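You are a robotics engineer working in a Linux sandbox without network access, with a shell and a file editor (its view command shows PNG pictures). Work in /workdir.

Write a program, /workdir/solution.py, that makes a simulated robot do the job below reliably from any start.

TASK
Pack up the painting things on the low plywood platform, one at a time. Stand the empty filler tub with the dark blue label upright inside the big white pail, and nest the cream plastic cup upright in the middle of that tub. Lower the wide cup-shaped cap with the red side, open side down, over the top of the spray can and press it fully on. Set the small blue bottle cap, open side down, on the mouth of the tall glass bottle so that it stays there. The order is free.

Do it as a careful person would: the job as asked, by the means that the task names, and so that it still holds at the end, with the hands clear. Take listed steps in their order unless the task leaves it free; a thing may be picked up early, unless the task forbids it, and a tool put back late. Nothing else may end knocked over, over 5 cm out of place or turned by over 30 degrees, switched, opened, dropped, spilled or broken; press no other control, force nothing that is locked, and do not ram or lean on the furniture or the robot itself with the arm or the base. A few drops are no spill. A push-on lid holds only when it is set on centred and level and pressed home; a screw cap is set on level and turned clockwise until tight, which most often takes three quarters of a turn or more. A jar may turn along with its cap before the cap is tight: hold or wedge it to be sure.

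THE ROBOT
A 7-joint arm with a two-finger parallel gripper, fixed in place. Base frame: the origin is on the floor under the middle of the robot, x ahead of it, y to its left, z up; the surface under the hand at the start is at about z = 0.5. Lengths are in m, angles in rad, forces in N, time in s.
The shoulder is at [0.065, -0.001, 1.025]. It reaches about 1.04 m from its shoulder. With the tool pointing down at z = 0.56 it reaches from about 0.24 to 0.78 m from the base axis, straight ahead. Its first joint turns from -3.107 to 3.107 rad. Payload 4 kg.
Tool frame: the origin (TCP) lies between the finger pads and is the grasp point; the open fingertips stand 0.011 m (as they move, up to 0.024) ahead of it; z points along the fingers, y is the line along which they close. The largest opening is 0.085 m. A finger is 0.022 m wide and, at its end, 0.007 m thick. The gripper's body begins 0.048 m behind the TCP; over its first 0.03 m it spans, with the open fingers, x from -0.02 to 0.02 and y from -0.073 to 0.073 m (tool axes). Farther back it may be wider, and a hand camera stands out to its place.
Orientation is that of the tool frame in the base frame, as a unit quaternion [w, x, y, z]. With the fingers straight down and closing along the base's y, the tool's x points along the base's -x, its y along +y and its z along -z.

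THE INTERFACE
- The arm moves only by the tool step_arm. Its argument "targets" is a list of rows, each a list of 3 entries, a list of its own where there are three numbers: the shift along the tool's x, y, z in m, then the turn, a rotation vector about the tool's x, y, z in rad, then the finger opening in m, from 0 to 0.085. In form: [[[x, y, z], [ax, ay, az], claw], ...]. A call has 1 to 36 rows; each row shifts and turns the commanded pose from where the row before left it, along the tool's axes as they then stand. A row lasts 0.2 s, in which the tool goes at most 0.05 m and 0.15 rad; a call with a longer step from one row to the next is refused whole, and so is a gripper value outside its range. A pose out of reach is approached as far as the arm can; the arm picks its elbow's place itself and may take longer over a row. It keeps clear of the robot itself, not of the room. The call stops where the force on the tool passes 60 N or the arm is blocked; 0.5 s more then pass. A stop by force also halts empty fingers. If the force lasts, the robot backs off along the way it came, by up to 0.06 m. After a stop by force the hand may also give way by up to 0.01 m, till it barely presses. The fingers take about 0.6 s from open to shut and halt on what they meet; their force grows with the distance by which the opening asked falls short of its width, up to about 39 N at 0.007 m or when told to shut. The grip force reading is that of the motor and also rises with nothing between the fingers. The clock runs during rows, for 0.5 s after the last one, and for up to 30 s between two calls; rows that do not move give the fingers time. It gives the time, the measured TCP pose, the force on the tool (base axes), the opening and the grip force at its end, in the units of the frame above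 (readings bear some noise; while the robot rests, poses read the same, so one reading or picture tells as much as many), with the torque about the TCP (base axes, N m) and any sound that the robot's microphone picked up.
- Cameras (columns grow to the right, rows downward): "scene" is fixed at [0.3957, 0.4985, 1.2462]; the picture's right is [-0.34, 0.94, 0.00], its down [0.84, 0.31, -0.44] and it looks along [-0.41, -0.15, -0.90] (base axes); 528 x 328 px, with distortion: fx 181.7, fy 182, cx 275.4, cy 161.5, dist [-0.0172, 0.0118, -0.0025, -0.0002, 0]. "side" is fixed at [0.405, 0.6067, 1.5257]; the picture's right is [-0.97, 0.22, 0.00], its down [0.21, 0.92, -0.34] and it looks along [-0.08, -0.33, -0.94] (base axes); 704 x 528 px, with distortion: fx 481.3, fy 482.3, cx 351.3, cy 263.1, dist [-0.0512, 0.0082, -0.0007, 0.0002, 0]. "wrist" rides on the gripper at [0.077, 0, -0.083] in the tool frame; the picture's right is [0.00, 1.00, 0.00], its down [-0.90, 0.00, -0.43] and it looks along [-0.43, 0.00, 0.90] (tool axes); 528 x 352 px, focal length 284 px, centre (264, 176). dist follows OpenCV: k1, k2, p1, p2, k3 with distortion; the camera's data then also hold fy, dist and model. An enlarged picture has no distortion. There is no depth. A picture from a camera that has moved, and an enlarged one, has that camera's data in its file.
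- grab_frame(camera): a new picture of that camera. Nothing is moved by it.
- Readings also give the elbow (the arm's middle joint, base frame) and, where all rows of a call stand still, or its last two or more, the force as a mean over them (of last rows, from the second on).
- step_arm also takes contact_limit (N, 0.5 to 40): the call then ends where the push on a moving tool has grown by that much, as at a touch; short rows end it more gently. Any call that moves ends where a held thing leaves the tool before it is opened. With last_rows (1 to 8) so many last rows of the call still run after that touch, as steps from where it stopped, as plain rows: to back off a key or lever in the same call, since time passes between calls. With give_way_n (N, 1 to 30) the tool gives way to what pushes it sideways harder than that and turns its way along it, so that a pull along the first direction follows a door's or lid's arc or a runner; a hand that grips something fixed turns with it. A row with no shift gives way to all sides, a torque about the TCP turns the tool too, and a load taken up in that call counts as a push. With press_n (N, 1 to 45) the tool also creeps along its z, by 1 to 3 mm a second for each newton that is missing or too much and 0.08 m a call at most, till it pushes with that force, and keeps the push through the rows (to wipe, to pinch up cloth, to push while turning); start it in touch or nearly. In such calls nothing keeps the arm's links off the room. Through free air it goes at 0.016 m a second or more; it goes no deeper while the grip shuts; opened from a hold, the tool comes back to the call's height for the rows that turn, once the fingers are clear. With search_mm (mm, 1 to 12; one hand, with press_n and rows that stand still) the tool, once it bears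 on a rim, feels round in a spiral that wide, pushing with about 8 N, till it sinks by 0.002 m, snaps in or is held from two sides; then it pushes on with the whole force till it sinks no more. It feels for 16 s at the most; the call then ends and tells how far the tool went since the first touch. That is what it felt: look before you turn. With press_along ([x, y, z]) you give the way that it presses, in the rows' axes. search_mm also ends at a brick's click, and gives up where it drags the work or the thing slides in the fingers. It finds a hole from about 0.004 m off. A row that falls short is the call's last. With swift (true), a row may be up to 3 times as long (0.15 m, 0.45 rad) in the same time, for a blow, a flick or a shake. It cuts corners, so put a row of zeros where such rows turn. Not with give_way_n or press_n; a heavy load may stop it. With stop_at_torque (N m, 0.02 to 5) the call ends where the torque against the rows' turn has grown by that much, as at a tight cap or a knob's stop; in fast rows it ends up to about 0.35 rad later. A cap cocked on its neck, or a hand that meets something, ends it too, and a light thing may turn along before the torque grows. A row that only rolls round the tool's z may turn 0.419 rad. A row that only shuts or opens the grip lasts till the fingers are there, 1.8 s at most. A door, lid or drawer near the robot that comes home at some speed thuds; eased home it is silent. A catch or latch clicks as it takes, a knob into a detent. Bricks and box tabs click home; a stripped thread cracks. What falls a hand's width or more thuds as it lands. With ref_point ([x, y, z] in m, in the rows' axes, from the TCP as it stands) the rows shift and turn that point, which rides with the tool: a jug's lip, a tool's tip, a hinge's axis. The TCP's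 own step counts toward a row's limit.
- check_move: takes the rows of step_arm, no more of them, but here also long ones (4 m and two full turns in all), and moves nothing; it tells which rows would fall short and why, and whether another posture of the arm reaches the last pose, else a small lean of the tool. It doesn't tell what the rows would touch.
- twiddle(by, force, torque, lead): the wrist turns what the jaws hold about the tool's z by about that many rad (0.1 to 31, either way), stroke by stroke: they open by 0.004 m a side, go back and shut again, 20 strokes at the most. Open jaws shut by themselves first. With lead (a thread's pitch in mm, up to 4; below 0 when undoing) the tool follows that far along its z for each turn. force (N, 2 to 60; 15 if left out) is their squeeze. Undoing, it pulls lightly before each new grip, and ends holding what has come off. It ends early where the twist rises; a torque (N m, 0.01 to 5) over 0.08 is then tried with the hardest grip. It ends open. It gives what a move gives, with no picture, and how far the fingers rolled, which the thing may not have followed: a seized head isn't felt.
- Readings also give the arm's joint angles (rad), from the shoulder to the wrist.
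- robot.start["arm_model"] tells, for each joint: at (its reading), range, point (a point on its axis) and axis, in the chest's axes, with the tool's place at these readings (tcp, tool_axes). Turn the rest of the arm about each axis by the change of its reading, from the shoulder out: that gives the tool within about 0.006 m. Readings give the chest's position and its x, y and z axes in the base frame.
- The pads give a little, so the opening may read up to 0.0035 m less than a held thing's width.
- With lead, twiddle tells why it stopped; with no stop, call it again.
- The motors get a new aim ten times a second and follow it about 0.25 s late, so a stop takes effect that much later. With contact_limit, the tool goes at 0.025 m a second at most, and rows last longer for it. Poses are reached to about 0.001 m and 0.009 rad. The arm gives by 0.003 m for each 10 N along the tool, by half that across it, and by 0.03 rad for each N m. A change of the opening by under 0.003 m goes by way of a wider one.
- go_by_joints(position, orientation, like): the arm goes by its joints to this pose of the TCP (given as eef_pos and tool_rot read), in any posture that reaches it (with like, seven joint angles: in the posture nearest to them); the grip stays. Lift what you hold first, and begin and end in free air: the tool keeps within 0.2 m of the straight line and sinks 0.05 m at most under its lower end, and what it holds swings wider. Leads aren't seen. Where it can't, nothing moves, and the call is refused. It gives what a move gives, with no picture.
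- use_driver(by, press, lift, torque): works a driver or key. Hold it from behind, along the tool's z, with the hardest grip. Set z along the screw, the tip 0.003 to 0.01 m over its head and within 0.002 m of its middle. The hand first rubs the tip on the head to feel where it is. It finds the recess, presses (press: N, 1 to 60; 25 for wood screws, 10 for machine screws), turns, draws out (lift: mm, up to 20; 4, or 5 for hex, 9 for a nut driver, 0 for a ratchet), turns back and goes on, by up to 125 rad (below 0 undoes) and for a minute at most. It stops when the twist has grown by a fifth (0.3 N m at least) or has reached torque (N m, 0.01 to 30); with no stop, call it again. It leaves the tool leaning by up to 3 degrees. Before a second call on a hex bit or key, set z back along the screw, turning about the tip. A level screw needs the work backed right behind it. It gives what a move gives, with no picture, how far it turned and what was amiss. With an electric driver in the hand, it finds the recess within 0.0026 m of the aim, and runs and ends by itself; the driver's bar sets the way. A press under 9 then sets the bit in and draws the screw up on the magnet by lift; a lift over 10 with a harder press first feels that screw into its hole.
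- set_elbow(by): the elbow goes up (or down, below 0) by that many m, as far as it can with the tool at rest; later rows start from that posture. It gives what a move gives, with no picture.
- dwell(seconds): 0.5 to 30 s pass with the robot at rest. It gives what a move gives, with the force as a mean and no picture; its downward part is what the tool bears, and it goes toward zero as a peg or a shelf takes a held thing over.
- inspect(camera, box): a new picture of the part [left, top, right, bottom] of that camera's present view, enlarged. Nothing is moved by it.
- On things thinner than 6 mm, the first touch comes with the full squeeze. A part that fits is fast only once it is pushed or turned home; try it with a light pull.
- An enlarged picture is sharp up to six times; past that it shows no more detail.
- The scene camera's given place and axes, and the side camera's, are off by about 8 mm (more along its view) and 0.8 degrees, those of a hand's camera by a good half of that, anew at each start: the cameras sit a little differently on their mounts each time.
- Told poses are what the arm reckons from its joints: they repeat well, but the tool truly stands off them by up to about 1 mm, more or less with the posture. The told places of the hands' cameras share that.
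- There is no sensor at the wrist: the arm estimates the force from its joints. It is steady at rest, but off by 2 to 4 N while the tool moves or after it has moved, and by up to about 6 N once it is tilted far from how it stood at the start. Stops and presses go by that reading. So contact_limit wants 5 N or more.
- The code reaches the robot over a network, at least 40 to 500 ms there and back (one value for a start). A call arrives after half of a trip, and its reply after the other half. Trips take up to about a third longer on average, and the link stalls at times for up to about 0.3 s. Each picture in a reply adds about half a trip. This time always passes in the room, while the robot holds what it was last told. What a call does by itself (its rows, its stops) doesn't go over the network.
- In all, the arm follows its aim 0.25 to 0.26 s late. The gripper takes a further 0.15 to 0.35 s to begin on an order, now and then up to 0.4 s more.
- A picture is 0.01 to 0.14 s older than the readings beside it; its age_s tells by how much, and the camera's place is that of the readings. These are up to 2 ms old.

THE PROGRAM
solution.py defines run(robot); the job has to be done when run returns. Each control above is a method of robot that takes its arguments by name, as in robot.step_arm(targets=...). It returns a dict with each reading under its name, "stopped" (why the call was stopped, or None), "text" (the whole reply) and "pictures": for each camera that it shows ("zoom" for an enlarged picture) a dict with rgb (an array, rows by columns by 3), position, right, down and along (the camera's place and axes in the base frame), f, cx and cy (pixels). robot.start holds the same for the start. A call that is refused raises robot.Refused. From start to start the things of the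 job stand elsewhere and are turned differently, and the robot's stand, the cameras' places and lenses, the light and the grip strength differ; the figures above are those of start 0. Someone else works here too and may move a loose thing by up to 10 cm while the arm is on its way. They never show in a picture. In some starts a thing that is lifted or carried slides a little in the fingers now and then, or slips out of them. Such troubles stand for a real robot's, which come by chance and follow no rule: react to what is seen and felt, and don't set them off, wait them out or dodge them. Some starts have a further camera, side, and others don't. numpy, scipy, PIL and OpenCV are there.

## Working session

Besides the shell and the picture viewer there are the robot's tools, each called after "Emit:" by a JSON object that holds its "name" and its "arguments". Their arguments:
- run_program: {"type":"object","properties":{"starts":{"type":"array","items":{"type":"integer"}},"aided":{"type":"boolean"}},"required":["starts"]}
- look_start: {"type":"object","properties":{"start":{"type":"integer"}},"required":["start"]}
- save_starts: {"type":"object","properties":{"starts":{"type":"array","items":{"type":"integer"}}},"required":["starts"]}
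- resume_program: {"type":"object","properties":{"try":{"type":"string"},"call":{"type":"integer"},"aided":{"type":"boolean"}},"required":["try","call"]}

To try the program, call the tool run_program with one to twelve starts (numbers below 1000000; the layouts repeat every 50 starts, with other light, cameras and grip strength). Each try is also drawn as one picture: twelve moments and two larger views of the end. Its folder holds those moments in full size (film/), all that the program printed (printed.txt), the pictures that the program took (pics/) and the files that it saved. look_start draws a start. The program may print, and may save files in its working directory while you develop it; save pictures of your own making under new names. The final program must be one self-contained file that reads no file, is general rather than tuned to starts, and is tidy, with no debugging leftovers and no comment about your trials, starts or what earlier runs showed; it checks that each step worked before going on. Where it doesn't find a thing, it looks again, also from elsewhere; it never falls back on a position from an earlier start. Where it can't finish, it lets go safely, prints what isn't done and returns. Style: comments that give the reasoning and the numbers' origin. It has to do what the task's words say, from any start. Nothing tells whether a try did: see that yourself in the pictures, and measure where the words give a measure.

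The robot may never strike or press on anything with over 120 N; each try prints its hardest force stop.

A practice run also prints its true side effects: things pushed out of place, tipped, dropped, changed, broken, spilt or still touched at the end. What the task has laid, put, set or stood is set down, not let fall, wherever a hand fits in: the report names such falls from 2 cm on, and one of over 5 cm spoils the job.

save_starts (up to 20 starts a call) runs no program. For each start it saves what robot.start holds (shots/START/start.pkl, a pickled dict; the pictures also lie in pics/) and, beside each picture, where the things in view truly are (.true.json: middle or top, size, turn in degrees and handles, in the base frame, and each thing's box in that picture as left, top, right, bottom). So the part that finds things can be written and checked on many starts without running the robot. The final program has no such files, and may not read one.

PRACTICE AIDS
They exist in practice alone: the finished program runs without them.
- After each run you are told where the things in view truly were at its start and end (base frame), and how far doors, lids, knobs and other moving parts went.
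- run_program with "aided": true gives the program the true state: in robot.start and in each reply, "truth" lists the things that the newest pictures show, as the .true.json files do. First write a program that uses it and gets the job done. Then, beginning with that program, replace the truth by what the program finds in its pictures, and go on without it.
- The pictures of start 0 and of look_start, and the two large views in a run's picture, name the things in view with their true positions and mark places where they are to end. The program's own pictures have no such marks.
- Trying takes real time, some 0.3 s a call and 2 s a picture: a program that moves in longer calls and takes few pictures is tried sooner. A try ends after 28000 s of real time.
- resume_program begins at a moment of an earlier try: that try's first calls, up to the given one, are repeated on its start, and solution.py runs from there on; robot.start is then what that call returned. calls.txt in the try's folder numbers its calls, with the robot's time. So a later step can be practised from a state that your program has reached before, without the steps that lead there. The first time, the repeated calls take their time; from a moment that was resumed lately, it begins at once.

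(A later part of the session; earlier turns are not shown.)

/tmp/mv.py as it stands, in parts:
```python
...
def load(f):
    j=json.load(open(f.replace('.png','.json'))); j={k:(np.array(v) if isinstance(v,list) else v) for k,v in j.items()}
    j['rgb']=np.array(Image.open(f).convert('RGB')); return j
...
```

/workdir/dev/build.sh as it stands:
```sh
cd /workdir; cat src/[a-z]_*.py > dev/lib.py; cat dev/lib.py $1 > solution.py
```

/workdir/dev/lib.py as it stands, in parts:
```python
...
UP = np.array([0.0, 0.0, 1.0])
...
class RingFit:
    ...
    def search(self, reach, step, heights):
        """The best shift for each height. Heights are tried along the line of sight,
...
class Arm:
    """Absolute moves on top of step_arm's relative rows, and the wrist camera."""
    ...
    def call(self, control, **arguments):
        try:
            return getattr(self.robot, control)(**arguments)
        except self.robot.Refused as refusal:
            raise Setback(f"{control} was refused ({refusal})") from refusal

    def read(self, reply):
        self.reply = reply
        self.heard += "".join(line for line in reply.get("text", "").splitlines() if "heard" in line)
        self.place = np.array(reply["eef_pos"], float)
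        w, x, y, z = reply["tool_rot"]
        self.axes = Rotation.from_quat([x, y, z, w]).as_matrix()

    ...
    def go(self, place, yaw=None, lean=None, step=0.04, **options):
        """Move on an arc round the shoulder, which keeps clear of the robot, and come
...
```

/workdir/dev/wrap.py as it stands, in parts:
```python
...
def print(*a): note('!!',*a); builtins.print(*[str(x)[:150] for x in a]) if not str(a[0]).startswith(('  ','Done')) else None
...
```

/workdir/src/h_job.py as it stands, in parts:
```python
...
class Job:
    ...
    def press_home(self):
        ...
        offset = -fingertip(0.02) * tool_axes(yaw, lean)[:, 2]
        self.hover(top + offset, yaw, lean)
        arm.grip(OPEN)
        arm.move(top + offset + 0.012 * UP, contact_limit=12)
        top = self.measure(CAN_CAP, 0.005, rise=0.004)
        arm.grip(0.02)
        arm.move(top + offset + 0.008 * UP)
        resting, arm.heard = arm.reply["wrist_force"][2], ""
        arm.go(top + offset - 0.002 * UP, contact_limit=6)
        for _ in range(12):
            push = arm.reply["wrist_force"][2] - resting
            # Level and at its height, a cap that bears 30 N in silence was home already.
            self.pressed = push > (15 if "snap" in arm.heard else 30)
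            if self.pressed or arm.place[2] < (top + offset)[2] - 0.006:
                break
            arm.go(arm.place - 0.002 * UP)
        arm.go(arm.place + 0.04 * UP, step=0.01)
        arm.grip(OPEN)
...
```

Emit:
{"name": "run_program", "arguments": {"starts": [1038,1047,1002,1012,1019,1020,1036,1014,1010,1004,1021,1027]}}

```text
start 1038: the program ran to its end; ended at 460 s after 241 calls; force stops 0; side effects: none; picture: runs/065_start1038/film.png
truly, at the start (base frame, m): screw cap middle [0.496, 0.395, 0.507], turned -45.0 degrees; glass bottle middle [0.448, 0.627, 0.627], turned -14.0 degrees; spray paint can middle [0.305, 0.419, 0.586], turned 119.0 degrees; empty filler tub middle [0.606, 0.482, 0.567], turned 72.0 degrees; white pot top [0.244, 0.581, 0.504], turned 155.0 degrees; plastic cup middle [0.65, 0.169, 0.542], turned 9.0 degrees
truly, at the end (base frame, m): screw cap middle [0.448, 0.627, 0.751], turned -29.0 degrees; glass bottle middle [0.448, 0.627, 0.627], turned -14.0 degrees; spray paint can middle [0.305, 0.419, 0.586], turned 120.0 degrees; empty filler tub middle [0.215, 0.576, 0.571], turned 92.0 degrees; white pot top [0.215, 0.578, 0.504], turned 152.0 degrees; plastic cup middle [0.215, 0.577, 0.551], turned 66.0 degrees; spray can cap middle [0.305, 0.419, 0.669], turned -4.0 degrees; white pail middle [0.215, 0.578, 0.6], turned 152.0 degrees
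Done: tub to pail.
Done: cup to tub.
Done: bottle cap to glass bottle.
Done: spray can's cap to spray can.

start 1047: the program ran to its end; ended at 457 s after 233 calls; force stops 0; side effects: none; picture: runs/065_start1047/film.png
truly, at the start (base frame, m): screw cap middle [0.716, 0.176, 0.507], turned -45.0 degrees; glass bottle middle [0.839, 0.218, 0.627], turned -126.0 degrees; spray paint can middle [0.603, 0.339, 0.586], turned -41.0 degrees; empty filler tub middle [0.573, 0.13, 0.567], turned 92.0 degrees; white pot top [0.433, 0.531, 0.504], turned 101.0 degrees; plastic cup middle [0.904, 0.074, 0.542], turned 0.0 degrees
truly, at the end (base frame, m): screw cap middle [0.839, 0.218, 0.751], turned -45.0 degrees; glass bottle middle [0.839, 0.218, 0.627], turned -126.0 degrees; spray paint can middle [0.603, 0.339, 0.586], turned -41.0 degrees; empty filler tub middle [0.434, 0.532, 0.571], turned 130.0 degrees; white pot top [0.433, 0.531, 0.504], turned 101.0 degrees; plastic cup middle [0.435, 0.531, 0.551], turned 52.0 degrees; spray can cap middle [0.603, 0.339, 0.669], turned 25.0 degrees; white pail middle [0.433, 0.531, 0.6], turned 101.0 degrees
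Done: tub to pail.
Done: cup to tub.
Done: bottle cap to glass bottle.
Done: spray can's cap to spray can.

start 1002: the program ran to its end; ended at 547 s after 241 calls; force stops 0; side effects: none; picture: runs/065_start1002/film.png
truly, at the start (base frame, m): screw cap middle [0.555, 0.265, 0.507], turned -45.0 degrees; glass bottle middle [0.605, 0.341, 0.627], turned -134.0 degrees; spray paint can middle [0.625, 0.232, 0.586], turned -139.0 degrees; empty filler tub middle [0.448, 0.23, 0.567], turned 54.0 degrees; white pot top [0.359, 0.375, 0.504], turned -28.0 degrees; plastic cup middle [0.652, 0.071, 0.542], turned -102.0 degrees
truly, at the end (base frame, m): screw cap middle [0.605, 0.341, 0.751], turned -52.0 degrees; glass bottle middle [0.605, 0.341, 0.627], turned -134.0 degrees; spray paint can middle [0.625, 0.232, 0.586], turned -139.0 degrees; empty filler tub middle [0.36, 0.374, 0.571], turned 98.0 degrees; white pot top [0.359, 0.375, 0.504], turned -28.0 degrees; plastic cup middle [0.359, 0.376, 0.551], turned -56.0 degrees; spray can cap middle [0.625, 0.232, 0.669], turned -56.0 degrees; white pail middle [0.359, 0.375, 0.6], turned -28.0 degrees
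Done: tub to pail.
Done: cup to tub.
Done: bottle cap to glass bottle.
Done: spray can's cap to spray can.

start 1012: the program ran to its end; ended at 568 s after 274 calls; force stops 0; side effects: none; picture: runs/065_start1012/film.png
truly, at the start (base frame, m): screw cap middle [0.694, 0.198, 0.507], turned -45.0 degrees; glass bottle middle [0.655, 0.344, 0.627], turned 46.0 degrees; spray paint can middle [0.623, 0.165, 0.586], turned 111.0 degrees; empty filler tub middle [0.812, 0.091, 0.567], turned 91.0 degrees; white pot top [0.435, 0.3, 0.504], turned 39.0 degrees; plastic cup middle [0.773, 0.222, 0.542], turned 128.0 degrees
truly, at the end (base frame, m): screw cap middle [0.655, 0.344, 0.751], turned -169.0 degrees; glass bottle middle [0.655, 0.344, 0.627], turned 46.0 degrees; spray paint can middle [0.623, 0.165, 0.586], turned 111.0 degrees; empty filler tub middle [0.432, 0.296, 0.571], turned 123.0 degrees; white pot top [0.435, 0.3, 0.504], turned 39.0 degrees; plastic cup middle [0.432, 0.296, 0.552], turned 148.0 degrees; spray can cap middle [0.623, 0.165, 0.669], turned -72.0 degrees; white pail middle [0.435, 0.3, 0.6], turned 39.0 degrees
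Setback with the tub: the tub is not where it was.
Done: tub to pail.
Done: cup to tub.
Done: bottle cap to glass bottle.
Done: spray can's cap to spray can.

start 1019: the program ran to its end; ended at 444 s after 230 calls; force stops 0; side effects: none; picture: runs/065_start1019/film.png
truly, at the start (base frame, m): screw cap middle [0.435, 0.315, 0.507], turned -45.0 degrees; glass bottle middle [0.243, 0.4, 0.627], turned -66.0 degrees; spray paint can middle [0.405, 0.245, 0.586], turned -121.0 degrees; empty filler tub middle [0.624, 0.125, 0.567], turned -88.0 degrees; white pot top [0.109, 0.462, 0.504], turned -134.0 degrees; plastic cup middle [0.351, 0.363, 0.542], turned 123.0 degrees; white pail middle [0.109, 0.462, 0.6], turned -134.0 degrees
truly, at the end (base frame, m): screw cap middle [0.243, 0.4, 0.751], turned 83.0 degrees; glass bottle middle [0.243, 0.4, 0.627], turned -66.0 degrees; spray paint can middle [0.405, 0.245, 0.586], turned -121.0 degrees; empty filler tub middle [0.11, 0.464, 0.571], turned -18.0 degrees; white pot top [0.109, 0.463, 0.504], turned -134.0 degrees; plastic cup middle [0.111, 0.465, 0.552], turned 162.0 degrees; spray can cap middle [0.405, 0.245, 0.669], turned -77.0 degrees
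Setback with the cup: the cup is not where it was.
Done: tub to pail.
Done: cup to tub.
Done: bottle cap to glass bottle.
Done: spray can's cap to spray can.

start 1020: the program ran to its end; ended at 432 s after 226 calls; force stops 0; side effects: none; picture: runs/065_start1020/film.png
truly, at the start (base frame, m): screw cap middle [0.477, 0.343, 0.507], turned -45.0 degrees; glass bottle middle [0.521, 0.482, 0.627], turned -32.0 degrees; spray paint can middle [0.542, 0.297, 0.586], turned -56.0 degrees; empty filler tub middle [0.357, 0.432, 0.567], turned -62.0 degrees; white pot top [0.186, 0.503, 0.504], turned 9.0 degrees; plastic cup middle [0.687, 0.161, 0.542], turned -1.0 degrees; white pail middle [0.186, 0.503, 0.6], turned 9.0 degrees
truly, at the end (base frame, m): screw cap middle [0.521, 0.482, 0.751], turned -16.0 degrees; glass bottle middle [0.521, 0.482, 0.627], turned -32.0 degrees; spray paint can middle [0.542, 0.297, 0.586], turned -56.0 degrees; empty filler tub middle [0.188, 0.506, 0.571], turned -42.0 degrees; white pot top [0.186, 0.503, 0.504], turned 9.0 degrees; plastic cup middle [0.187, 0.504, 0.552], turned 61.0 degrees; spray can cap middle [0.542, 0.297, 0.669], turned -72.0 degrees
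Setback with the tub: the tub is not where it was.
Done: tub to pail.
Done: cup to tub.
Done: bottle cap to glass bottle.
Done: spray can's cap to spray can.

start 1036: the program ran to its end; ended at 508 s after 260 calls; force stops 0; side effects: none; picture: runs/065_start1036/film.png
truly, at the start (base frame, m): screw cap middle [0.544, 0.276, 0.507], turned -45.0 degrees; glass bottle middle [0.643, 0.322, 0.627], turned 79.0 degrees; spray paint can middle [0.496, 0.224, 0.586], turned 47.0 degrees; empty filler tub middle [0.778, 0.203, 0.567], turned -17.0 degrees; white pot top [0.315, 0.444, 0.504], turned -22.0 degrees; plastic cup middle [0.484, 0.345, 0.542], turned 154.0 degrees
truly, at the end (base frame, m): screw cap middle [0.643, 0.322, 0.751], turned -78.0 degrees; glass bottle middle [0.643, 0.322, 0.627], turned 79.0 degrees; spray paint can middle [0.496, 0.224, 0.586], turned 47.0 degrees; empty filler tub middle [0.316, 0.441, 0.571], turned 35.0 degrees; white pot top [0.315, 0.444, 0.504], turned -22.0 degrees; plastic cup middle [0.315, 0.442, 0.552], turned 163.0 degrees; spray can cap middle [0.496, 0.224, 0.669], turned -98.0 degrees; white pail middle [0.315, 0.444, 0.6], turned -22.0 degrees
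Done: tub to pail.
Done: cup to tub.
Done: bottle cap to glass bottle.
Done: spray can's cap to spray can.

start 1014: the program ran to its end; ended at 456 s after 239 calls; force stops 0; side effects: none; picture: runs/065_start1014/film.png
truly, at the start (base frame, m): screw cap middle [0.512, 0.379, 0.507], turned -45.0 degrees; glass bottle middle [0.469, 0.596, 0.627], turned -3.0 degrees; spray paint can middle [0.435, 0.349, 0.586], turned -119.0 degrees; empty filler tub middle [0.645, 0.141, 0.567], turned 159.0 degrees; white pot top [0.277, 0.52, 0.504], turned 168.0 degrees; plastic cup middle [0.722, 0.289, 0.542], turned -125.0 degrees; white pail middle [0.277, 0.52, 0.6], turned 168.0 degrees
truly, at the end (base frame, m): screw cap middle [0.469, 0.596, 0.751], turned 130.0 degrees; glass bottle middle [0.469, 0.596, 0.627], turned -3.0 degrees; spray paint can middle [0.435, 0.349, 0.586], turned -119.0 degrees; empty filler tub middle [0.274, 0.515, 0.571], turned -159.0 degrees; plastic cup middle [0.274, 0.516, 0.552], turned -82.0 degrees; spray can cap middle [0.435, 0.349, 0.669], turned -21.0 degrees; white pail middle [0.277, 0.521, 0.6], turned 168.0 degrees
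Done: tub to pail.
Done: cup to tub.
Done: bottle cap to glass bottle.
Done: spray can's cap to spray can.

start 1010: the program ran to its end; ended at 485 s after 253 calls; force stops 0; side effects: none; picture: runs/065_start1010/film.png
truly, at the start (base frame, m): screw cap middle [0.655, 0.236, 0.507], turned -45.0 degrees; glass bottle middle [0.555, 0.195, 0.627], turned -113.0 degrees; spray paint can middle [0.666, 0.109, 0.586], turned -23.0 degrees; empty filler tub middle [0.86, 0.198, 0.567], turned -29.0 degrees; white pot top [0.455, 0.305, 0.504], turned -157.0 degrees; plastic cup middle [0.745, 0.004, 0.542], turned 48.0 degrees
truly, at the end (base frame, m): screw cap middle [0.555, 0.195, 0.751], turned -90.0 degrees; glass bottle middle [0.555, 0.195, 0.627], turned -114.0 degrees; spray paint can middle [0.666, 0.109, 0.586], turned -23.0 degrees; empty filler tub middle [0.455, 0.307, 0.571], turned 10.0 degrees; white pot top [0.454, 0.305, 0.504], turned -157.0 degrees; plastic cup middle [0.454, 0.306, 0.552], turned 87.0 degrees; spray can cap middle [0.666, 0.109, 0.67], turned -83.0 degrees; white pail middle [0.454, 0.305, 0.6], turned -157.0 degrees
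Setback with the tub: the tub is not where it was.
Done: tub to pail.
Done: cup to tub.
Done: bottle cap to glass bottle.
Done: spray can's cap to spray can.

start 1004: the program ran to its end; ended at 490 s after 254 calls; force stops 0; side effects: none; picture: runs/065_start1004/film.png
truly, at the start (base frame, m): screw cap middle [0.596, 0.224, 0.507], turned -45.0 degrees; glass bottle middle [0.392, 0.326, 0.627], turned 100.0 degrees; spray paint can middle [0.53, 0.272, 0.586], turned -33.0 degrees; empty filler tub middle [0.663, 0.03, 0.567], turned 112.0 degrees; white pot top [0.246, 0.511, 0.504], turned -175.0 degrees; plastic cup middle [0.785, 0.075, 0.542], turned -68.0 degrees
truly, at the end (base frame, m): screw cap middle [0.392, 0.326, 0.751], turned -91.0 degrees; glass bottle middle [0.392, 0.326, 0.627], turned 100.0 degrees; spray paint can middle [0.53, 0.273, 0.586], turned -33.0 degrees; empty filler tub middle [0.247, 0.512, 0.571], turned 175.0 degrees; white pot top [0.246, 0.511, 0.504], turned -175.0 degrees; plastic cup middle [0.246, 0.512, 0.552], turned -5.0 degrees; spray can cap middle [0.53, 0.273, 0.669], turned -66.0 degrees
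Setback with the tub: the tub is not where it was.
Done: tub to pail.
Done: cup to tub.
Done: bottle cap to glass bottle.
Done: spray can's cap to spray can.

start 1021: the program ran to its end; ended at 508 s after 239 calls; force stops 0; side effects: none; picture: runs/065_start1021/film.png
truly, at the start (base frame, m): screw cap middle [0.537, 0.198, 0.507], turned -45.0 degrees; glass bottle middle [0.454, 0.289, 0.627], turned 87.0 degrees; spray paint can middle [0.475, 0.142, 0.586], turned 128.0 degrees; empty filler tub middle [0.648, 0.178, 0.567], turned 50.0 degrees; white pot top [0.297, 0.386, 0.504], turned 161.0 degrees; plastic cup middle [0.785, 0.222, 0.542], turned -94.0 degrees; white pail middle [0.297, 0.386, 0.6], turned 161.0 degrees
truly, at the end (base frame, m): screw cap middle [0.454, 0.289, 0.751], turned 180.0 degrees; glass bottle middle [0.454, 0.289, 0.627], turned 87.0 degrees; spray paint can middle [0.475, 0.142, 0.586], turned 128.0 degrees; empty filler tub middle [0.299, 0.39, 0.571], turned 103.0 degrees; white pot top [0.297, 0.386, 0.504], turned 161.0 degrees; plastic cup middle [0.299, 0.389, 0.552], turned -52.0 degrees; spray can cap middle [0.475, 0.142, 0.669], turned -102.0 degrees; white pail middle [0.297, 0.386, 0.6], turned 161.0 degrees
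Done: tub to pail.
Done: cup to tub.
Done: bottle cap to glass bottle.
Done: spray can's cap to spray can.

start 1027: the program ran to its end; ended at 437 s after 218 calls; force stops 0; side effects: none; picture: runs/065_start1027/film.png
truly, at the start (base frame, m): screw cap middle [0.508, 0.313, 0.507], turned -45.0 degrees; glass bottle middle [0.539, 0.456, 0.627], turned -148.0 degrees; spray paint can middle [0.464, 0.376, 0.586], turned -89.0 degrees; empty filler tub middle [0.414, 0.208, 0.567], turned -25.0 degrees; white pot top [0.221, 0.511, 0.504], turned -81.0 degrees; plastic cup middle [0.633, 0.142, 0.542], turned 80.0 degrees; white pail middle [0.221, 0.511, 0.6], turned -81.0 degrees
truly, at the end (base frame, m): screw cap middle [0.539, 0.456, 0.751], turned -174.0 degrees; glass bottle middle [0.539, 0.456, 0.627], turned -148.0 degrees; spray paint can middle [0.464, 0.377, 0.586], turned -89.0 degrees; empty filler tub middle [0.219, 0.508, 0.571], turned 11.0 degrees; white pot top [0.221, 0.511, 0.504], turned -81.0 degrees; plastic cup middle [0.219, 0.508, 0.552], turned 140.0 degrees; spray can cap middle [0.464, 0.377, 0.669], turned -97.0 degrees; white pail middle [0.221, 0.511, 0.6], turned -81.0 degrees
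Done: tub to pail.
Done: cup to tub.
Done: bottle cap to glass bottle.
Done: spray can's cap to spray can.
```

```bash
cd /workdir && tail -42 runs/065_start1010/calls.txt | cut -c1-120 | tr '\n' ';'; echo; tail -38 runs/065_start1027/calls.txt | cut -c1-120 | tr '\n' ';'; echo; for f in runs/0{54,59,62,64}*/trace.txt; do awk -v f=$f '/> press_home/{p=1} p&&/snap/{s=1} /spray can.s cap\*/{l=$0} END{print f,s+0,l}' $f | sed 's/#.*true err//' | cut -c1-70; done | awk '{print $2}' | sort | uniq -c; python - <<'E'
import pickle,glob,collections
c=collections.Counter()
for f in glob.glob('/workdir/runs/0[56][2459]*/log.pkl'):
    L=pickle.load(open(f,'rb')); x=[e for e in L if e['name']=="spray can's cap" and e['truth']]
    if x: c[(x[-1]['truth']['centre'][2],tuple(x[-1]['truth'].get('foot_top_z',())),x[-1]['truth']['tilt'])]+=1
print(c)
E
```

```text
212 422.4 s inspect;213 424.2 s step_arm;214 424.3 s inspect;215 431.0 s step_arm;216 431.1 s inspect;217 433.0 s step_arm;218 433.1 s inspect;219 435.0 s step_arm;220 435.1 s inspect;221 438.0 s step_arm;222 438.1 s inspect;223 440.4 s step_arm;224 442.1 s step_arm;225 444.3 s step_arm;226 446.1 s step_arm;227 447.9 s step_arm;228 448.0 s inspect;229 450.4 s step_arm;230 451.8 s step_arm;231 456.2 s step_arm;232 456.3 s inspect;233 458.6 s step_arm;234 460.0 s step_arm;235 461.6 s step_arm;236 463.0 s step_arm;237 464.4 s step_arm;238 465.8 s step_arm;239 467.1 s step_arm;240 468.5 s step_arm;241 470.7 s step_arm;242 472.7 s step_arm;243 474.3 s step_arm;244 477.3 s step_arm;245 477.4 s inspect;246 477.8 s inspect;247 479.2 s step_arm;248 479.3 s inspect;249 479.7 s inspect;250 482.1 s step_arm;251 482.2 s inspect;252 485.0 s step_arm;253 485.1 s inspect;
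181 371.6 s inspect;182 378.3 s step_arm;183 378.5 s inspect;184 380.4 s step_arm;185 380.6 s inspect;186 383.8 s step_arm;187 384.0 s inspect;188 386.2 s step_arm;189 388.1 s step_arm;190 390.4 s step_arm;191 392.2 s step_arm;192 394.7 s step_arm;193 394.9 s inspect;194 398.0 s step_arm;195 399.5 s step_arm;196 404.1 s step_arm;197 404.3 s inspect;198 406.7 s step_arm;199 408.2 s step_arm;200 409.9 s step_arm;201 411.4 s step_arm;202 412.9 s step_arm;203 414.4 s step_arm;204 415.9 s step_arm;205 417.4 s step_arm;206 419.6 s step_arm;207 421.9 s step_arm;208 423.6 s step_arm;209 426.9 s step_arm;210 427.1 s inspect;211 427.5 s inspect;212 429.1 s step_arm;213 429.3 s inspect;214 429.8 s inspect;215 433.4 s step_arm;216 433.6 s inspect;217 436.6 s step_arm;218 436.8 s inspect;
      2 0
     31 1
Counter({(0.669, (0.644, 0.694), 0): 28, (0.67, (0.645, 0.695), 0): 3, (0.555, (0.53, 0.58), 0): 1})
```

```bash
cd /workdir && python - <<'E'
import pickle,glob,collections
for f in sorted(glob.glob('/workdir/runs/0[56][2459]*/log.pkl')):
    L=pickle.load(open(f,'rb')); x=[e for e in L if e['name']=="spray can's cap" and e['truth']]
    if x and x[-1]['truth']['centre'][2]==.67:
        t=open(f.replace('log.pkl','trace.txt')).read(); print(f); print('\n'.join(l[:200] for l in t[t.rfind('> press_home'):].splitlines() if 'call' in l and 'confirm' not in l or "can's cap" in l))
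E
grep -L snap runs/0{54,59,62,64}*/trace.txt; cp solution.py dev/solution_065.py; cat > /tmp/probe.py <<'E'


def run(robot):
    class Spy:
        start=robot.start; Refused=robot.Refused
        def __getattr__(s,n):
            def f(**k):
                d=getattr(robot,n)(**k)
                if n=='step_arm': print(d['eef_pos'][2],d['wrist_force'][2],[l[:90] for l in d['text'].splitlines() if 'heard' in l])
                return d
            return f
    arm=Arm(Spy()); arm.opening=0.02
    for _ in range(11): arm.go(arm.place-0.002*UP)
    arm.go(arm.place+0.04*UP,step=0.01)
    print([t for t in arm.call('grab_frame',camera='wrist').get('truth',[]) if 'spray' in t['name']])
E
cat dev/lib.py /tmp/probe.py > solution.py
```

```text
/workdir/runs/054_start57/log.pkl
> press_home call 223 t 432.2
  #47 spray can's cap d[-0.4 -0.   0. ] tilt 0.0 sh 0.73 true err [-0.3  0.   0.7] tilt 0 w 0.0848 0.0
  call 230 step_arm stopped: stopped in row 3: the force on the tool changed by as much a ['heard: snap'] [0.3579, 0.3843, 0.7196] [-0.1, -0.8, 0.1] 0.02 t 445.7
> confirm spray can's cap call 241 t 459.4
  #51 spray can's cap* d[-0.   0.5  0.6] tilt 0.3 sh 1.00 true err [-0.   0.2  0.5] tilt 0 w 0.0852 0.0
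!! Done: spray can's cap to spray can.
/workdir/runs/054_start58/log.pkl
> press_home call 208 t 399.5
  #43 spray can's cap d[ 0.1 -0.2  0. ] tilt 0.0 sh 0.97 true err [-0.3  0.4  0.9] tilt 0 w 0.0851 0.2
  call 215 step_arm stopped: stopped in row 3: the force on the tool changed by as much a ['heard: snap'] [0.4654, 0.1041, 0.7192] [-0.1, -0.5, 3.2] 0.0195 t 412.8
> confirm spray can's cap call 226 t 428.0
  #47 spray can's cap* d[-0.2  0.2  1.1] tilt 0.4 sh 1.00 true err [-0.4  0.5  1.1] tilt 0 w 0.0851 0.0
!! Done: spray can's cap to spray can.
/workdir/runs/054_start59/log.pkl
> press_home call 188 t 415.3
  #38 spray can's cap d[0.1 0.3 0. ] tilt 0.0 sh 0.98 true err [-0.2  0.4  0.8] tilt 0 w 0.0851 0.1
  call 195 step_arm stopped: stopped in row 2: the force on the tool changed by as much a ['heard: snap'] [0.4601, 0.3447, 0.72] [-0.5, 0.0, 0.0] 0.0203 t 431.2
> confirm spray can's cap call 206 t 447.9
  #42 spray can's cap* d[-0.2 -0.5  0.6] tilt 0.1 sh 1.00 true err [0.5 0.2 0.9] tilt 0 w 0.0851 0.1
!! Done: spray can's cap to spray can.
runs/054_start103/trace.txt
runs/059_start162/trace.txt
```

Emit:
{"name": "resume_program", "arguments": {"try": "065_start1010", "call": 235, "aided": true}}

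```text
start 1010: the program ran to its end; ended at 479 s after 14 calls; force stops 0; side effects: none; picture: runs/066_start1010/film.png
truly, at the start (base frame, m): screw cap middle [0.655, 0.236, 0.507], turned -45.0 degrees; glass bottle middle [0.555, 0.195, 0.627], turned -113.0 degrees; spray paint can middle [0.666, 0.109, 0.586], turned -23.0 degrees; empty filler tub middle [0.86, 0.198, 0.567], turned -29.0 degrees; white pot top [0.455, 0.305, 0.504], turned -157.0 degrees; plastic cup middle [0.745, 0.004, 0.542], turned 48.0 degrees
truly, at the end (base frame, m): screw cap middle [0.555, 0.195, 0.751], turned -90.0 degrees; glass bottle middle [0.555, 0.195, 0.627], turned -114.0 degrees; spray paint can middle [0.667, 0.11, 0.586], turned -24.0 degrees; empty filler tub middle [0.455, 0.307, 0.571], turned 10.0 degrees; white pot top [0.454, 0.305, 0.504], turned -157.0 degrees; plastic cup middle [0.454, 0.306, 0.552], turned 87.0 degrees; spray can cap middle [0.667, 0.11, 0.67], turned -84.0 degrees; white pail middle [0.454, 0.305, 0.6], turned -157.0 degrees
0.7198 5.6 []
0.7198 8.7 []
0.7199 11.2 []
0.7199 14.2 []
0.7197 16.7 []
0.7198 19.8 []
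0.7197 22.1 []
0.7197 24.4 []
0.7197 26.7 []
0.7197 29.9 []
0.7198 32.2 []
0.738 -1.0 []
[{'name': 'spray paint can', 'centre': [0.667, 0.11, 0.586], 'size': [0.066, 0.066, 0.172], 'yaw': -24.0, 'tilt': 0, 'foot_top_z': [0.5, 0.672]}, {'name': 'spray can cap', 'centre': [0.667, 0.11, 0.67], 'size': [0.067, 0.066, 0.05], 'yaw': -84.0, 'tilt': 0, 'foot_top_z': [0.645, 0.695]}]
```

```bash
cd /workdir && python - <<'E'
import pickle,glob,collections,re
for f in sorted(glob.glob('/workdir/runs/0[56][2459]*/log.pkl')):
    L=pickle.load(open(f,'rb')); x=[e for e in L if e['name']=="spray can's cap" and e['truth']]
    t=open(f.replace('log.pkl','trace.txt')).read()
    if not x or 'snap' not in t: continue
    p=t[t.rfind('> press_home'):]; c0=int(re.search(r'call (\d+)',p).group(1))
    sn=[l for l in t.splitlines() if 'snap' in l and 'call' in l]
    print(f[14:27],x[-1]['truth']['centre'][2],[(int(re.search(r'call (\d+)',l).group(1))-c0,re.findall(r'\[[-0-9., ]*\]',l)[0].split()[-1][:-1],re.findall(r'\[[-0-9., ]*\]',l)[1].split()[-1][:-1]) for l in sn], re.findall(r"left spray can's cap \(\[.*, (.*)\], (\d+)",t)[-1])
E
cat > /tmp/probe.py <<'E'


def run(robot):
    d=robot.step_arm(targets=[[[0,0,.01],[0,0,0],.02]]+[[[0,0,0],[0,0,0],.02]]*3,contact_limit=6)
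    print(d['text'][:700])
E
cat dev/lib.py /tmp/probe.py > solution.py
```

```text
054_start57/l 0.67 [(7, '0.7196', '0.1')] ('0.67', '0')
054_start58/l 0.67 [(7, '0.7192', '3.2')] ('0.67', '0')
054_start59/l 0.67 [(7, '0.72', '0.0')] ('0.67', '0')
054_start62/l 0.669 [(12, '0.7185', '15.1')] ('0.67', '0')
054_start63/l 0.669 [(11, '0.7179', '14.6')] ('0.67', '0')
054_start65/l 0.669 [(10, '0.7179', '12.5')] ('0.67', '0')
054_start69/l 0.669 [(10, '0.7182', '14.6')] ('0.67', '0')
054_start71/l 0.669 [(11, '0.7179', '14.9')] ('0.67', '0')
054_start79/l 0.669 [(10, '0.7183', '11.6')] ('0.67', '0')
059_start103/ 0.669 [(11, '0.7182', '13.3')] ('0.67', '0')
059_start104/ 0.669 [(11, '0.718', '15.4')] ('0.67', '0')
059_start105/ 0.669 [(11, '0.7186', '13.7')] ('0.67', '0')
059_start106/ 0.669 [(10, '0.7186', '15.3')] ('0.67', '0')
059_start119/ 0.669 [(10, '0.7181', '13.1')] ('0.67', '0')
059_start120/ 0.669 [(11, '0.7178', '11.3')] ('0.67', '0')
059_start152/ 0.669 [(11, '0.7179', '13.5')] ('0.67', '0')
059_start155/ 0.669 [(12, '0.718', '14.6')] ('0.67', '0')
059_start168/ 0.669 [(12, '0.7181', '14.0')] ('0.67', '0')
059_start174/ 0.669 [(11, '0.7179', '15.4')] ('0.67', '0')
059_start204/ 0.669 [(10, '0.7182', '12.5')] ('0.67', '0')
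062_start138/ 0.669 [(11, '0.7182', '15.3')] ('0.67', '0')
062_start38/l 0.669 [(11, '0.7182', '17.3')] ('0.67', '0')
062_start88/l 0.669 [(11, '0.7182', '14.7')] ('0.67', '0')
064_start225/ 0.669 [(9, '0.7179', '10.4')] ('0.67', '0')
064_start231/ 0.669 [(10, '0.7182', '13.0')] ('0.67', '0')
064_start233/ 0.669 [(10, '0.7183', '11.7')] ('0.67', '0')
064_start244/ 0.669 [(10, '0.7181', '12.8')] ('0.67', '0')
064_start245/ 0.669 [(10, '0.7181', '14.9')] ('0.67', '0')
064_start246/ 0.669 [(12, '0.717', '12.9')] ('0.67', '0')
064_start47/l 0.669 [(12, '0.7181', '13.0')] ('0.67', '0')
064_start97/l 0.669 [(12, '0.7186', '13.6')] ('0.67', '0')
```

Emit:
{"name": "resume_program", "arguments": {"try": "065_start1010", "call": 234}}

```text
start 1010: the program ran to its end; ended at 462 s after 1 calls; force stops 0; side effects: spray can/cap is still touched; picture: runs/067_start1010/film.png
truly, at the start (base frame, m): screw cap middle [0.655, 0.236, 0.507], turned -45.0 degrees; glass bottle middle [0.555, 0.195, 0.627], turned -113.0 degrees; spray paint can middle [0.666, 0.109, 0.586], turned -23.0 degrees; empty filler tub middle [0.86, 0.198, 0.567], turned -29.0 degrees; white pot top [0.455, 0.305, 0.504], turned -157.0 degrees; plastic cup middle [0.745, 0.004, 0.542], turned 48.0 degrees
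truly, at the end (base frame, m): screw cap middle [0.555, 0.195, 0.751], turned -90.0 degrees; glass bottle middle [0.555, 0.195, 0.627], turned -114.0 degrees; spray paint can middle [0.666, 0.109, 0.586], turned -23.0 degrees; empty filler tub middle [0.455, 0.307, 0.571], turned 10.0 degrees; white pot top [0.454, 0.305, 0.504], turned -157.0 degrees; plastic cup middle [0.454, 0.306, 0.552], turned 87.0 degrees; spray can cap middle [0.666, 0.109, 0.67], turned -83.0 degrees; white pail middle [0.454, 0.305, 0.6], turned -157.0 degrees
time_s: 461.6
eef_pos: [0.6682, 0.1108, 0.7198]
tool_rot: [0.0, 0.996, 0.091, 0.002]
wrist_force: [-0.4, -1.2, 2.9]
mean force: [-0.32, -1.56, 2.49]
wrist_torque: [0.1, -0.27, 0.14]
width: 0.02
grasp_force: 0.0
joint angles: [0.12, 1.084, -0.122, 1.159, 0.138, 0.904, -0.082]
elbow: [0.429, 0.0401, 1.222]
joints allow a turn about the tool's z of: [3.491, -3.665]
chest position: [0.0001, 0.0, 1.0248]
chest axes: [[1.0, 0.0, 0.0], [0.0, 1.0, 0.0], [0.0, 0.0, 1.0]]
```

```bash
cd /workdir && cat > /tmp/probe.py <<'E'


def run(robot):
    class Spy:
        start=robot.start; Refused=robot.Refused
        def __getattr__(s,n):
            def f(**k):
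                d=getattr(robot,n)(**k)
                if n=='step_arm': print(d['eef_pos'][2],d['wrist_force'][2],'snap' in d['text'],bool(d['stopped']),end='; ')
                return d
            return f
    arm=Arm(Spy()); arm.opening=0.02; resting=arm.reply['wrist_force'][2]
    arm.go(arm.place-0.01*UP,step=0.001,contact_limit=6)
    for _ in range(12):
        if arm.reply['wrist_force'][2]-resting>(15 if 'snap' in arm.heard else 30): break
        arm.go(arm.place-0.002*UP)
    arm.go(arm.place+0.04*UP,step=0.01)
E
cat dev/lib.py /tmp/probe.py > solution.py; for s in 57 58 59; do grep -n "inspect" runs/054_start$s/calls.txt | tail -8 | cut -d: -f2 | cut -d' ' -f1 | tr '\n' ' '; echo; done
```

```text
223 227 235 236 238 239 241 243 
208 212 220 221 223 224 226 228 
188 192 200 201 203 204 206 208 
```

Emit:
{"name": "resume_program", "arguments": {"try": "065_start1010", "call": 234}}

```text
start 1010: the program ran to its end; ended at 474 s after 9 calls; force stops 0; side effects: none; picture: runs/068_start1010/film.png
truly, at the start (base frame, m): screw cap middle [0.655, 0.236, 0.507], turned -45.0 degrees; glass bottle middle [0.555, 0.195, 0.627], turned -113.0 degrees; spray paint can middle [0.666, 0.109, 0.586], turned -23.0 degrees; empty filler tub middle [0.86, 0.198, 0.567], turned -29.0 degrees; white pot top [0.455, 0.305, 0.504], turned -157.0 degrees; plastic cup middle [0.745, 0.004, 0.542], turned 48.0 degrees
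truly, at the end (base frame, m): screw cap middle [0.555, 0.195, 0.751], turned -90.0 degrees; glass bottle middle [0.555, 0.195, 0.627], turned -114.0 degrees; spray paint can middle [0.666, 0.109, 0.586], turned -23.0 degrees; empty filler tub middle [0.455, 0.307, 0.571], turned 10.0 degrees; white pot top [0.454, 0.305, 0.504], turned -157.0 degrees; plastic cup middle [0.454, 0.306, 0.552], turned 87.0 degrees; spray can cap middle [0.666, 0.109, 0.669], turned -83.0 degrees; white pail middle [0.454, 0.305, 0.6], turned -157.0 degrees
0.7202 2.0 False False; 0.7197 4.8 False False; 0.7196 8.7 False False; 0.7195 11.6 False False; 0.7195 12.8 False False; 0.7184 15.0 True False; 0.7186 18.7 False False; 0.7479 -1.3 False False;
```

```bash
cd /workdir && python - <<'E'
p='src/h_job.py'; s=open(p).read()
a='''        arm.go(top + offset - 0.002 * UP, contact_limit=6)
'''
assert s.count(a)==1
s=s.replace(a,'''        # Touch it slowly: a knock makes it latch 1 mm short of its full depth.
        arm.go(top + offset - 0.002 * UP, step=0.001, contact_limit=6)
''')
open(p,'w').write(s)
E
sh dev/build.sh; cp solution.py dev/solution_069.py; tail -5 solution.py; grep -n -i -E "truth|open\(|pickle|debug|trial|start [0-9]" solution.py; awk 'length>115' solution.py
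```

```text
            print(f"The cup is wedged in the tub about {self.cup_gap:.2f} m above its floor.")


def run(robot):
    Job(robot).run()
```

Emit:
{"name": "run_program", "arguments": {"starts": [2000,2001,2003,2005,2006,2007,2008,2009,2011,2013,2015,2016]}}

```text
start 2000: the program ran to its end; ended at 438 s after 210 calls; force stops 0; side effects: none; picture: runs/069_start2000/film.png
truly, at the start (base frame, m): screw cap middle [0.442, 0.378, 0.507], turned -45.0 degrees; glass bottle middle [0.44, 0.477, 0.627], turned 37.0 degrees; spray paint can middle [0.332, 0.279, 0.586], turned -49.0 degrees; empty filler tub middle [0.537, 0.206, 0.567], turned 70.0 degrees; white pot top [0.206, 0.503, 0.504], turned -90.0 degrees; plastic cup middle [0.604, 0.386, 0.542], turned 94.0 degrees; white pail middle [0.206, 0.503, 0.6], turned -90.0 degrees
truly, at the end (base frame, m): screw cap middle [0.44, 0.477, 0.751], turned 53.0 degrees; glass bottle middle [0.44, 0.477, 0.627], turned 37.0 degrees; spray paint can middle [0.332, 0.279, 0.586], turned -49.0 degrees; empty filler tub middle [0.205, 0.503, 0.571], turned 133.0 degrees; white pot top [0.206, 0.503, 0.504], turned -90.0 degrees; plastic cup middle [0.205, 0.504, 0.552], turned 133.0 degrees; spray can cap middle [0.332, 0.279, 0.669], turned -68.0 degrees; white pail middle [0.206, 0.503, 0.6], turned -90.0 degrees
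Done: tub to pail.
Done: cup to tub.
Done: bottle cap to glass bottle.
Done: spray can's cap to spray can.

start 2001: the program ran to its end; ended at 469 s after 228 calls; force stops 0; side effects: none; picture: runs/069_start2001/film.png
truly, at the start (base frame, m): screw cap middle [0.579, 0.24, 0.507], turned -45.0 degrees; glass bottle middle [0.597, 0.458, 0.627], turned -179.0 degrees; spray paint can middle [0.414, 0.269, 0.586], turned -30.0 degrees; empty filler tub middle [0.681, 0.049, 0.567], turned -44.0 degrees; white pot top [0.281, 0.536, 0.504], turned 133.0 degrees; plastic cup middle [0.682, 0.335, 0.542], turned -113.0 degrees; white pail middle [0.281, 0.536, 0.6], turned 133.0 degrees
truly, at the end (base frame, m): screw cap middle [0.597, 0.458, 0.751], turned -30.0 degrees; glass bottle middle [0.597, 0.458, 0.627], turned -179.0 degrees; spray paint can middle [0.414, 0.269, 0.586], turned -29.0 degrees; empty filler tub middle [0.282, 0.538, 0.571], turned 29.0 degrees; white pot top [0.281, 0.536, 0.504], turned 133.0 degrees; plastic cup middle [0.282, 0.538, 0.552], turned -74.0 degrees; spray can cap middle [0.414, 0.269, 0.669], turned -49.0 degrees
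Done: tub to pail.
Done: cup to tub.
Done: bottle cap to glass bottle.
Done: spray can's cap to spray can.

start 2003: the program ran to its end; ended at 450 s after 236 calls; force stops 0; side effects: none; picture: runs/069_start2003/film.png
truly, at the start (base frame, m): screw cap middle [0.588, 0.248, 0.507], turned -45.0 degrees; glass bottle middle [0.547, 0.433, 0.627], turned 30.0 degrees; spray paint can middle [0.498, 0.211, 0.586], turned -125.0 degrees; empty filler tub middle [0.662, 0.095, 0.567], turned -169.0 degrees; white pot top [0.248, 0.509, 0.504], turned -88.0 degrees; plastic cup middle [0.712, 0.281, 0.542], turned 148.0 degrees
truly, at the end (base frame, m): screw cap middle [0.547, 0.433, 0.751], turned 26.0 degrees; glass bottle middle [0.547, 0.433, 0.627], turned 30.0 degrees; spray paint can middle [0.498, 0.211, 0.586], turned -125.0 degrees; empty filler tub middle [0.248, 0.51, 0.571], turned -112.0 degrees; white pot top [0.248, 0.508, 0.504], turned -88.0 degrees; plastic cup middle [0.248, 0.51, 0.552], turned -163.0 degrees; spray can cap middle [0.498, 0.211, 0.669], turned -50.0 degrees
Done: tub to pail.
Done: cup to tub.
Done: bottle cap to glass bottle.
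Done: spray can's cap to spray can.

start 2005: the program ran to its end; ended at 393 s after 207 calls; force stops 0; side effects: none; picture: runs/069_start2005/film.png
truly, at the start (base frame, m): screw cap middle [0.561, 0.188, 0.507], turned -45.0 degrees; glass bottle middle [0.408, 0.275, 0.627], turned 51.0 degrees; spray paint can middle [0.58, 0.329, 0.586], turned 85.0 degrees; empty filler tub middle [0.662, 0.22, 0.567], turned 171.0 degrees; plastic cup middle [0.675, 0.003, 0.542], turned -179.0 degrees
truly, at the end (base frame, m): screw cap middle [0.408, 0.275, 0.751], turned -27.0 degrees; glass bottle middle [0.408, 0.275, 0.627], turned 51.0 degrees; spray paint can middle [0.581, 0.329, 0.586], turned 85.0 degrees; empty filler tub middle [0.197, 0.417, 0.571], turned -133.0 degrees; plastic cup middle [0.197, 0.416, 0.552], turned -108.0 degrees; spray can cap middle [0.581, 0.329, 0.669], turned -64.0 degrees
Done: tub to pail.
Done: cup to tub.
Done: bottle cap to glass bottle.
Done: spray can's cap to spray can.

start 2006: the program ran to its end; ended at 503 s after 247 calls; force stops 0; side effects: none; picture: runs/069_start2006/film.png
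truly, at the start (base frame, m): screw cap middle [0.677, 0.215, 0.507], turned -45.0 degrees; glass bottle middle [0.646, 0.344, 0.627], turned 129.0 degrees; spray paint can middle [0.551, 0.144, 0.586], turned 60.0 degrees; empty filler tub middle [0.738, 0.269, 0.567], turned 32.0 degrees; white pot top [0.297, 0.489, 0.504], turned 180.0 degrees; plastic cup middle [0.822, 0.058, 0.542], turned 42.0 degrees; white pail middle [0.297, 0.489, 0.6], turned 180.0 degrees
truly, at the end (base frame, m): screw cap middle [0.646, 0.344, 0.751], turned -45.0 degrees; glass bottle middle [0.646, 0.344, 0.627], turned 129.0 degrees; spray paint can middle [0.552, 0.144, 0.586], turned 60.0 degrees; empty filler tub middle [0.299, 0.49, 0.571], turned 76.0 degrees; white pot top [0.298, 0.489, 0.504], turned 180.0 degrees; plastic cup middle [0.3, 0.49, 0.551], turned 102.0 degrees; spray can cap middle [0.552, 0.144, 0.669], turned -85.0 degrees
Done: tub to pail.
Done: cup to tub.
Done: bottle cap to glass bottle.
Done: spray can's cap to spray can.

start 2007: the program ran to its end; ended at 492 s after 232 calls; force stops 0; side effects: none; picture: runs/069_start2007/film.png
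truly, at the start (base frame, m): screw cap middle [0.508, 0.383, 0.507], turned -45.0 degrees; glass bottle middle [0.477, 0.473, 0.627], turned -110.0 degrees; spray paint can middle [0.358, 0.383, 0.586], turned 108.0 degrees; empty filler tub middle [0.601, 0.208, 0.567], turned 17.0 degrees; white pot top [0.198, 0.573, 0.504], turned 18.0 degrees; plastic cup middle [0.767, 0.215, 0.542], turned 99.0 degrees
truly, at the end (base frame, m): screw cap middle [0.477, 0.473, 0.751], turned 32.0 degrees; glass bottle middle [0.477, 0.473, 0.627], turned -110.0 degrees; spray paint can middle [0.358, 0.383, 0.586], turned 108.0 degrees; empty filler tub middle [0.198, 0.575, 0.571], turned 80.0 degrees; white pot top [0.198, 0.573, 0.504], turned 18.0 degrees; plastic cup middle [0.199, 0.575, 0.552], turned 157.0 degrees; spray can cap middle [0.358, 0.383, 0.669], turned -56.0 degrees; white pail middle [0.198, 0.573, 0.6], turned 18.0 degrees
Done: tub to pail.
Done: cup to tub.
Done: bottle cap to glass bottle.
Done: spray can's cap to spray can.

start 2008: the program ran to its end; ended at 489 s after 253 calls; force stops 0; side effects: none; picture: runs/069_start2008/film.png
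truly, at the start (base frame, m): screw cap middle [0.617, 0.133, 0.507], turned -45.0 degrees; glass bottle middle [0.601, 0.245, 0.627], turned -71.0 degrees; spray paint can middle [0.465, 0.103, 0.586], turned -136.0 degrees; empty filler tub middle [0.801, -0.021, 0.567], turned -110.0 degrees; white pot top [0.226, 0.425, 0.504], turned 56.0 degrees; plastic cup middle [0.669, -0.044, 0.542], turned -53.0 degrees; spray can cap middle [0.489, 0.416, 0.525], turned -45.0 degrees
truly, at the end (base frame, m): screw cap middle [0.601, 0.245, 0.751], turned 11.0 degrees; glass bottle middle [0.601, 0.245, 0.627], turned -71.0 degrees; spray paint can middle [0.465, 0.103, 0.586], turned -136.0 degrees; empty filler tub middle [0.224, 0.422, 0.571], turned -108.0 degrees; white pot top [0.226, 0.425, 0.504], turned 56.0 degrees; plastic cup middle [0.223, 0.421, 0.552], turned 20.0 degrees; spray can cap middle [0.465, 0.103, 0.669], turned -74.0 degrees
Setback with the tub: the tub is not where it was.
Done: tub to pail.
Done: cup to tub.
Done: bottle cap to glass bottle.
Done: spray can's cap to spray can.

start 2009: the program ran to its end; ended at 459 s after 228 calls; force stops 0; side effects: none; picture: runs/069_start2009/film.png
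truly, at the start (base frame, m): screw cap middle [0.531, 0.289, 0.507], turned -45.0 degrees; glass bottle middle [0.375, 0.395, 0.627], turned 145.0 degrees; spray paint can middle [0.459, 0.344, 0.586], turned 14.0 degrees; empty filler tub middle [0.608, 0.014, 0.567], turned 55.0 degrees; white pot top [0.196, 0.521, 0.504], turned -139.0 degrees; plastic cup middle [0.662, 0.333, 0.542], turned 99.0 degrees
truly, at the end (base frame, m): screw cap middle [0.375, 0.395, 0.751], turned -83.0 degrees; glass bottle middle [0.375, 0.395, 0.627], turned 145.0 degrees; spray paint can middle [0.46, 0.344, 0.586], turned 14.0 degrees; empty filler tub middle [0.198, 0.523, 0.571], turned 121.0 degrees; plastic cup middle [0.198, 0.523, 0.552], turned 147.0 degrees; spray can cap middle [0.46, 0.344, 0.669], turned -85.0 degrees; white pail middle [0.196, 0.521, 0.6], turned -139.0 degrees
Setback with the tub: the tub is not where it was.
Done: tub to pail.
Done: cup to tub.
Done: bottle cap to glass bottle.
Done: spray can's cap to spray can.

start 2011: the program ran to its end; ended at 463 s after 211 calls; force stops 0; side effects: none; picture: runs/069_start2011/film.png
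truly, at the start (base frame, m): screw cap middle [0.636, 0.297, 0.507], turned -45.0 degrees; glass bottle middle [0.548, 0.393, 0.627], turned -27.0 degrees; spray paint can middle [0.471, 0.258, 0.586], turned 174.0 degrees; empty filler tub middle [0.656, 0.061, 0.567], turned 102.0 degrees; plastic cup middle [0.705, 0.257, 0.542], turned -35.0 degrees; white pail middle [0.322, 0.383, 0.6], turned -67.0 degrees
truly, at the end (base frame, m): screw cap middle [0.548, 0.393, 0.751], turned -34.0 degrees; glass bottle middle [0.548, 0.393, 0.627], turned -27.0 degrees; spray paint can middle [0.471, 0.258, 0.586], turned 174.0 degrees; empty filler tub middle [0.321, 0.385, 0.571], turned 155.0 degrees; plastic cup middle [0.321, 0.384, 0.551], turned 1.0 degrees; spray can cap middle [0.471, 0.258, 0.669], turned -65.0 degrees; white pail middle [0.321, 0.383, 0.6], turned -67.0 degrees
Done: tub to pail.
Done: cup to tub.
Done: bottle cap to glass bottle.
Done: spray can's cap to spray can.

start 2013: the program ran to its end; ended at 455 s after 234 calls; force stops 0; side effects: none; picture: runs/069_start2013/film.png
truly, at the start (base frame, m): screw cap middle [0.629, 0.289, 0.507], turned -45.0 degrees; glass bottle middle [0.597, 0.371, 0.627], turned -86.0 degrees; spray paint can middle [0.438, 0.336, 0.586], turned 96.0 degrees; empty filler tub middle [0.525, 0.245, 0.567], turned 26.0 degrees; white pot top [0.244, 0.506, 0.504], turned 57.0 degrees; plastic cup middle [0.727, 0.234, 0.542], turned -120.0 degrees
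truly, at the end (base frame, m): screw cap middle [0.597, 0.371, 0.751], turned 110.0 degrees; glass bottle middle [0.597, 0.371, 0.627], turned -86.0 degrees; spray paint can middle [0.438, 0.336, 0.586], turned 96.0 degrees; empty filler tub middle [0.246, 0.508, 0.571], turned 59.0 degrees; plastic cup middle [0.246, 0.509, 0.552], turned -69.0 degrees; spray can cap middle [0.438, 0.336, 0.669], turned -56.0 degrees; white pail middle [0.244, 0.506, 0.6], turned 57.0 degrees
Done: tub to pail.
Done: cup to tub.
Done: bottle cap to glass bottle.
Done: spray can's cap to spray can.

start 2015: the program ran to its end; ended at 394 s after 206 calls; force stops 0; side effects: none; picture: runs/069_start2015/film.png
truly, at the start (base frame, m): screw cap middle [0.508, 0.313, 0.507], turned -45.0 degrees; glass bottle middle [0.457, 0.443, 0.627], turned -80.0 degrees; spray paint can middle [0.412, 0.229, 0.586], turned 127.0 degrees; empty filler tub middle [0.66, 0.286, 0.567], turned -27.0 degrees; white pot top [0.249, 0.424, 0.504], turned -46.0 degrees; plastic cup middle [0.595, 0.112, 0.542], turned -176.0 degrees
truly, at the end (base frame, m): screw cap middle [0.457, 0.443, 0.751], turned -27.0 degrees; glass bottle middle [0.457, 0.443, 0.627], turned -80.0 degrees; spray paint can middle [0.412, 0.229, 0.586], turned 127.0 degrees; empty filler tub middle [0.251, 0.423, 0.571], turned 7.0 degrees; white pot top [0.249, 0.424, 0.504], turned -46.0 degrees; plastic cup middle [0.251, 0.423, 0.552], turned -121.0 degrees; spray can cap middle [0.412, 0.229, 0.669], turned -69.0 degrees; white pail middle [0.249, 0.424, 0.6], turned -46.0 degrees
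Done: tub to pail.
Done: cup to tub.
Done: bottle cap to glass bottle.
Done: spray can's cap to spray can.

start 2016: the program ran to its end; ended at 433 s after 226 calls; force stops 0; side effects: none; picture: runs/069_start2016/film.png
truly, at the start (base frame, m): screw cap middle [0.753, 0.067, 0.507], turned -45.0 degrees; glass bottle middle [0.576, 0.233, 0.627], turned 116.0 degrees; spray paint can middle [0.589, 0.091, 0.586], turned 133.0 degrees; empty filler tub middle [0.665, -0.032, 0.567], turned -154.0 degrees; white pot top [0.368, 0.308, 0.504], turned -158.0 degrees; plastic cup middle [0.844, -0.06, 0.542], turned -5.0 degrees; white pail middle [0.368, 0.308, 0.6], turned -158.0 degrees
truly, at the end (base frame, m): screw cap middle [0.576, 0.233, 0.751], turned -25.0 degrees; glass bottle middle [0.576, 0.233, 0.627], turned 116.0 degrees; spray paint can middle [0.589, 0.091, 0.586], turned 133.0 degrees; empty filler tub middle [0.372, 0.309, 0.571], turned -109.0 degrees; white pot top [0.368, 0.307, 0.504], turned -158.0 degrees; plastic cup middle [0.373, 0.309, 0.552], turned 45.0 degrees; spray can cap middle [0.589, 0.091, 0.669], turned -67.0 degrees; white pail middle [0.368, 0.307, 0.6], turned -158.0 degrees
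Done: tub to pail.
Done: cup to tub.
Done: bottle cap to glass bottle.
Done: spray can's cap to spray can.
```

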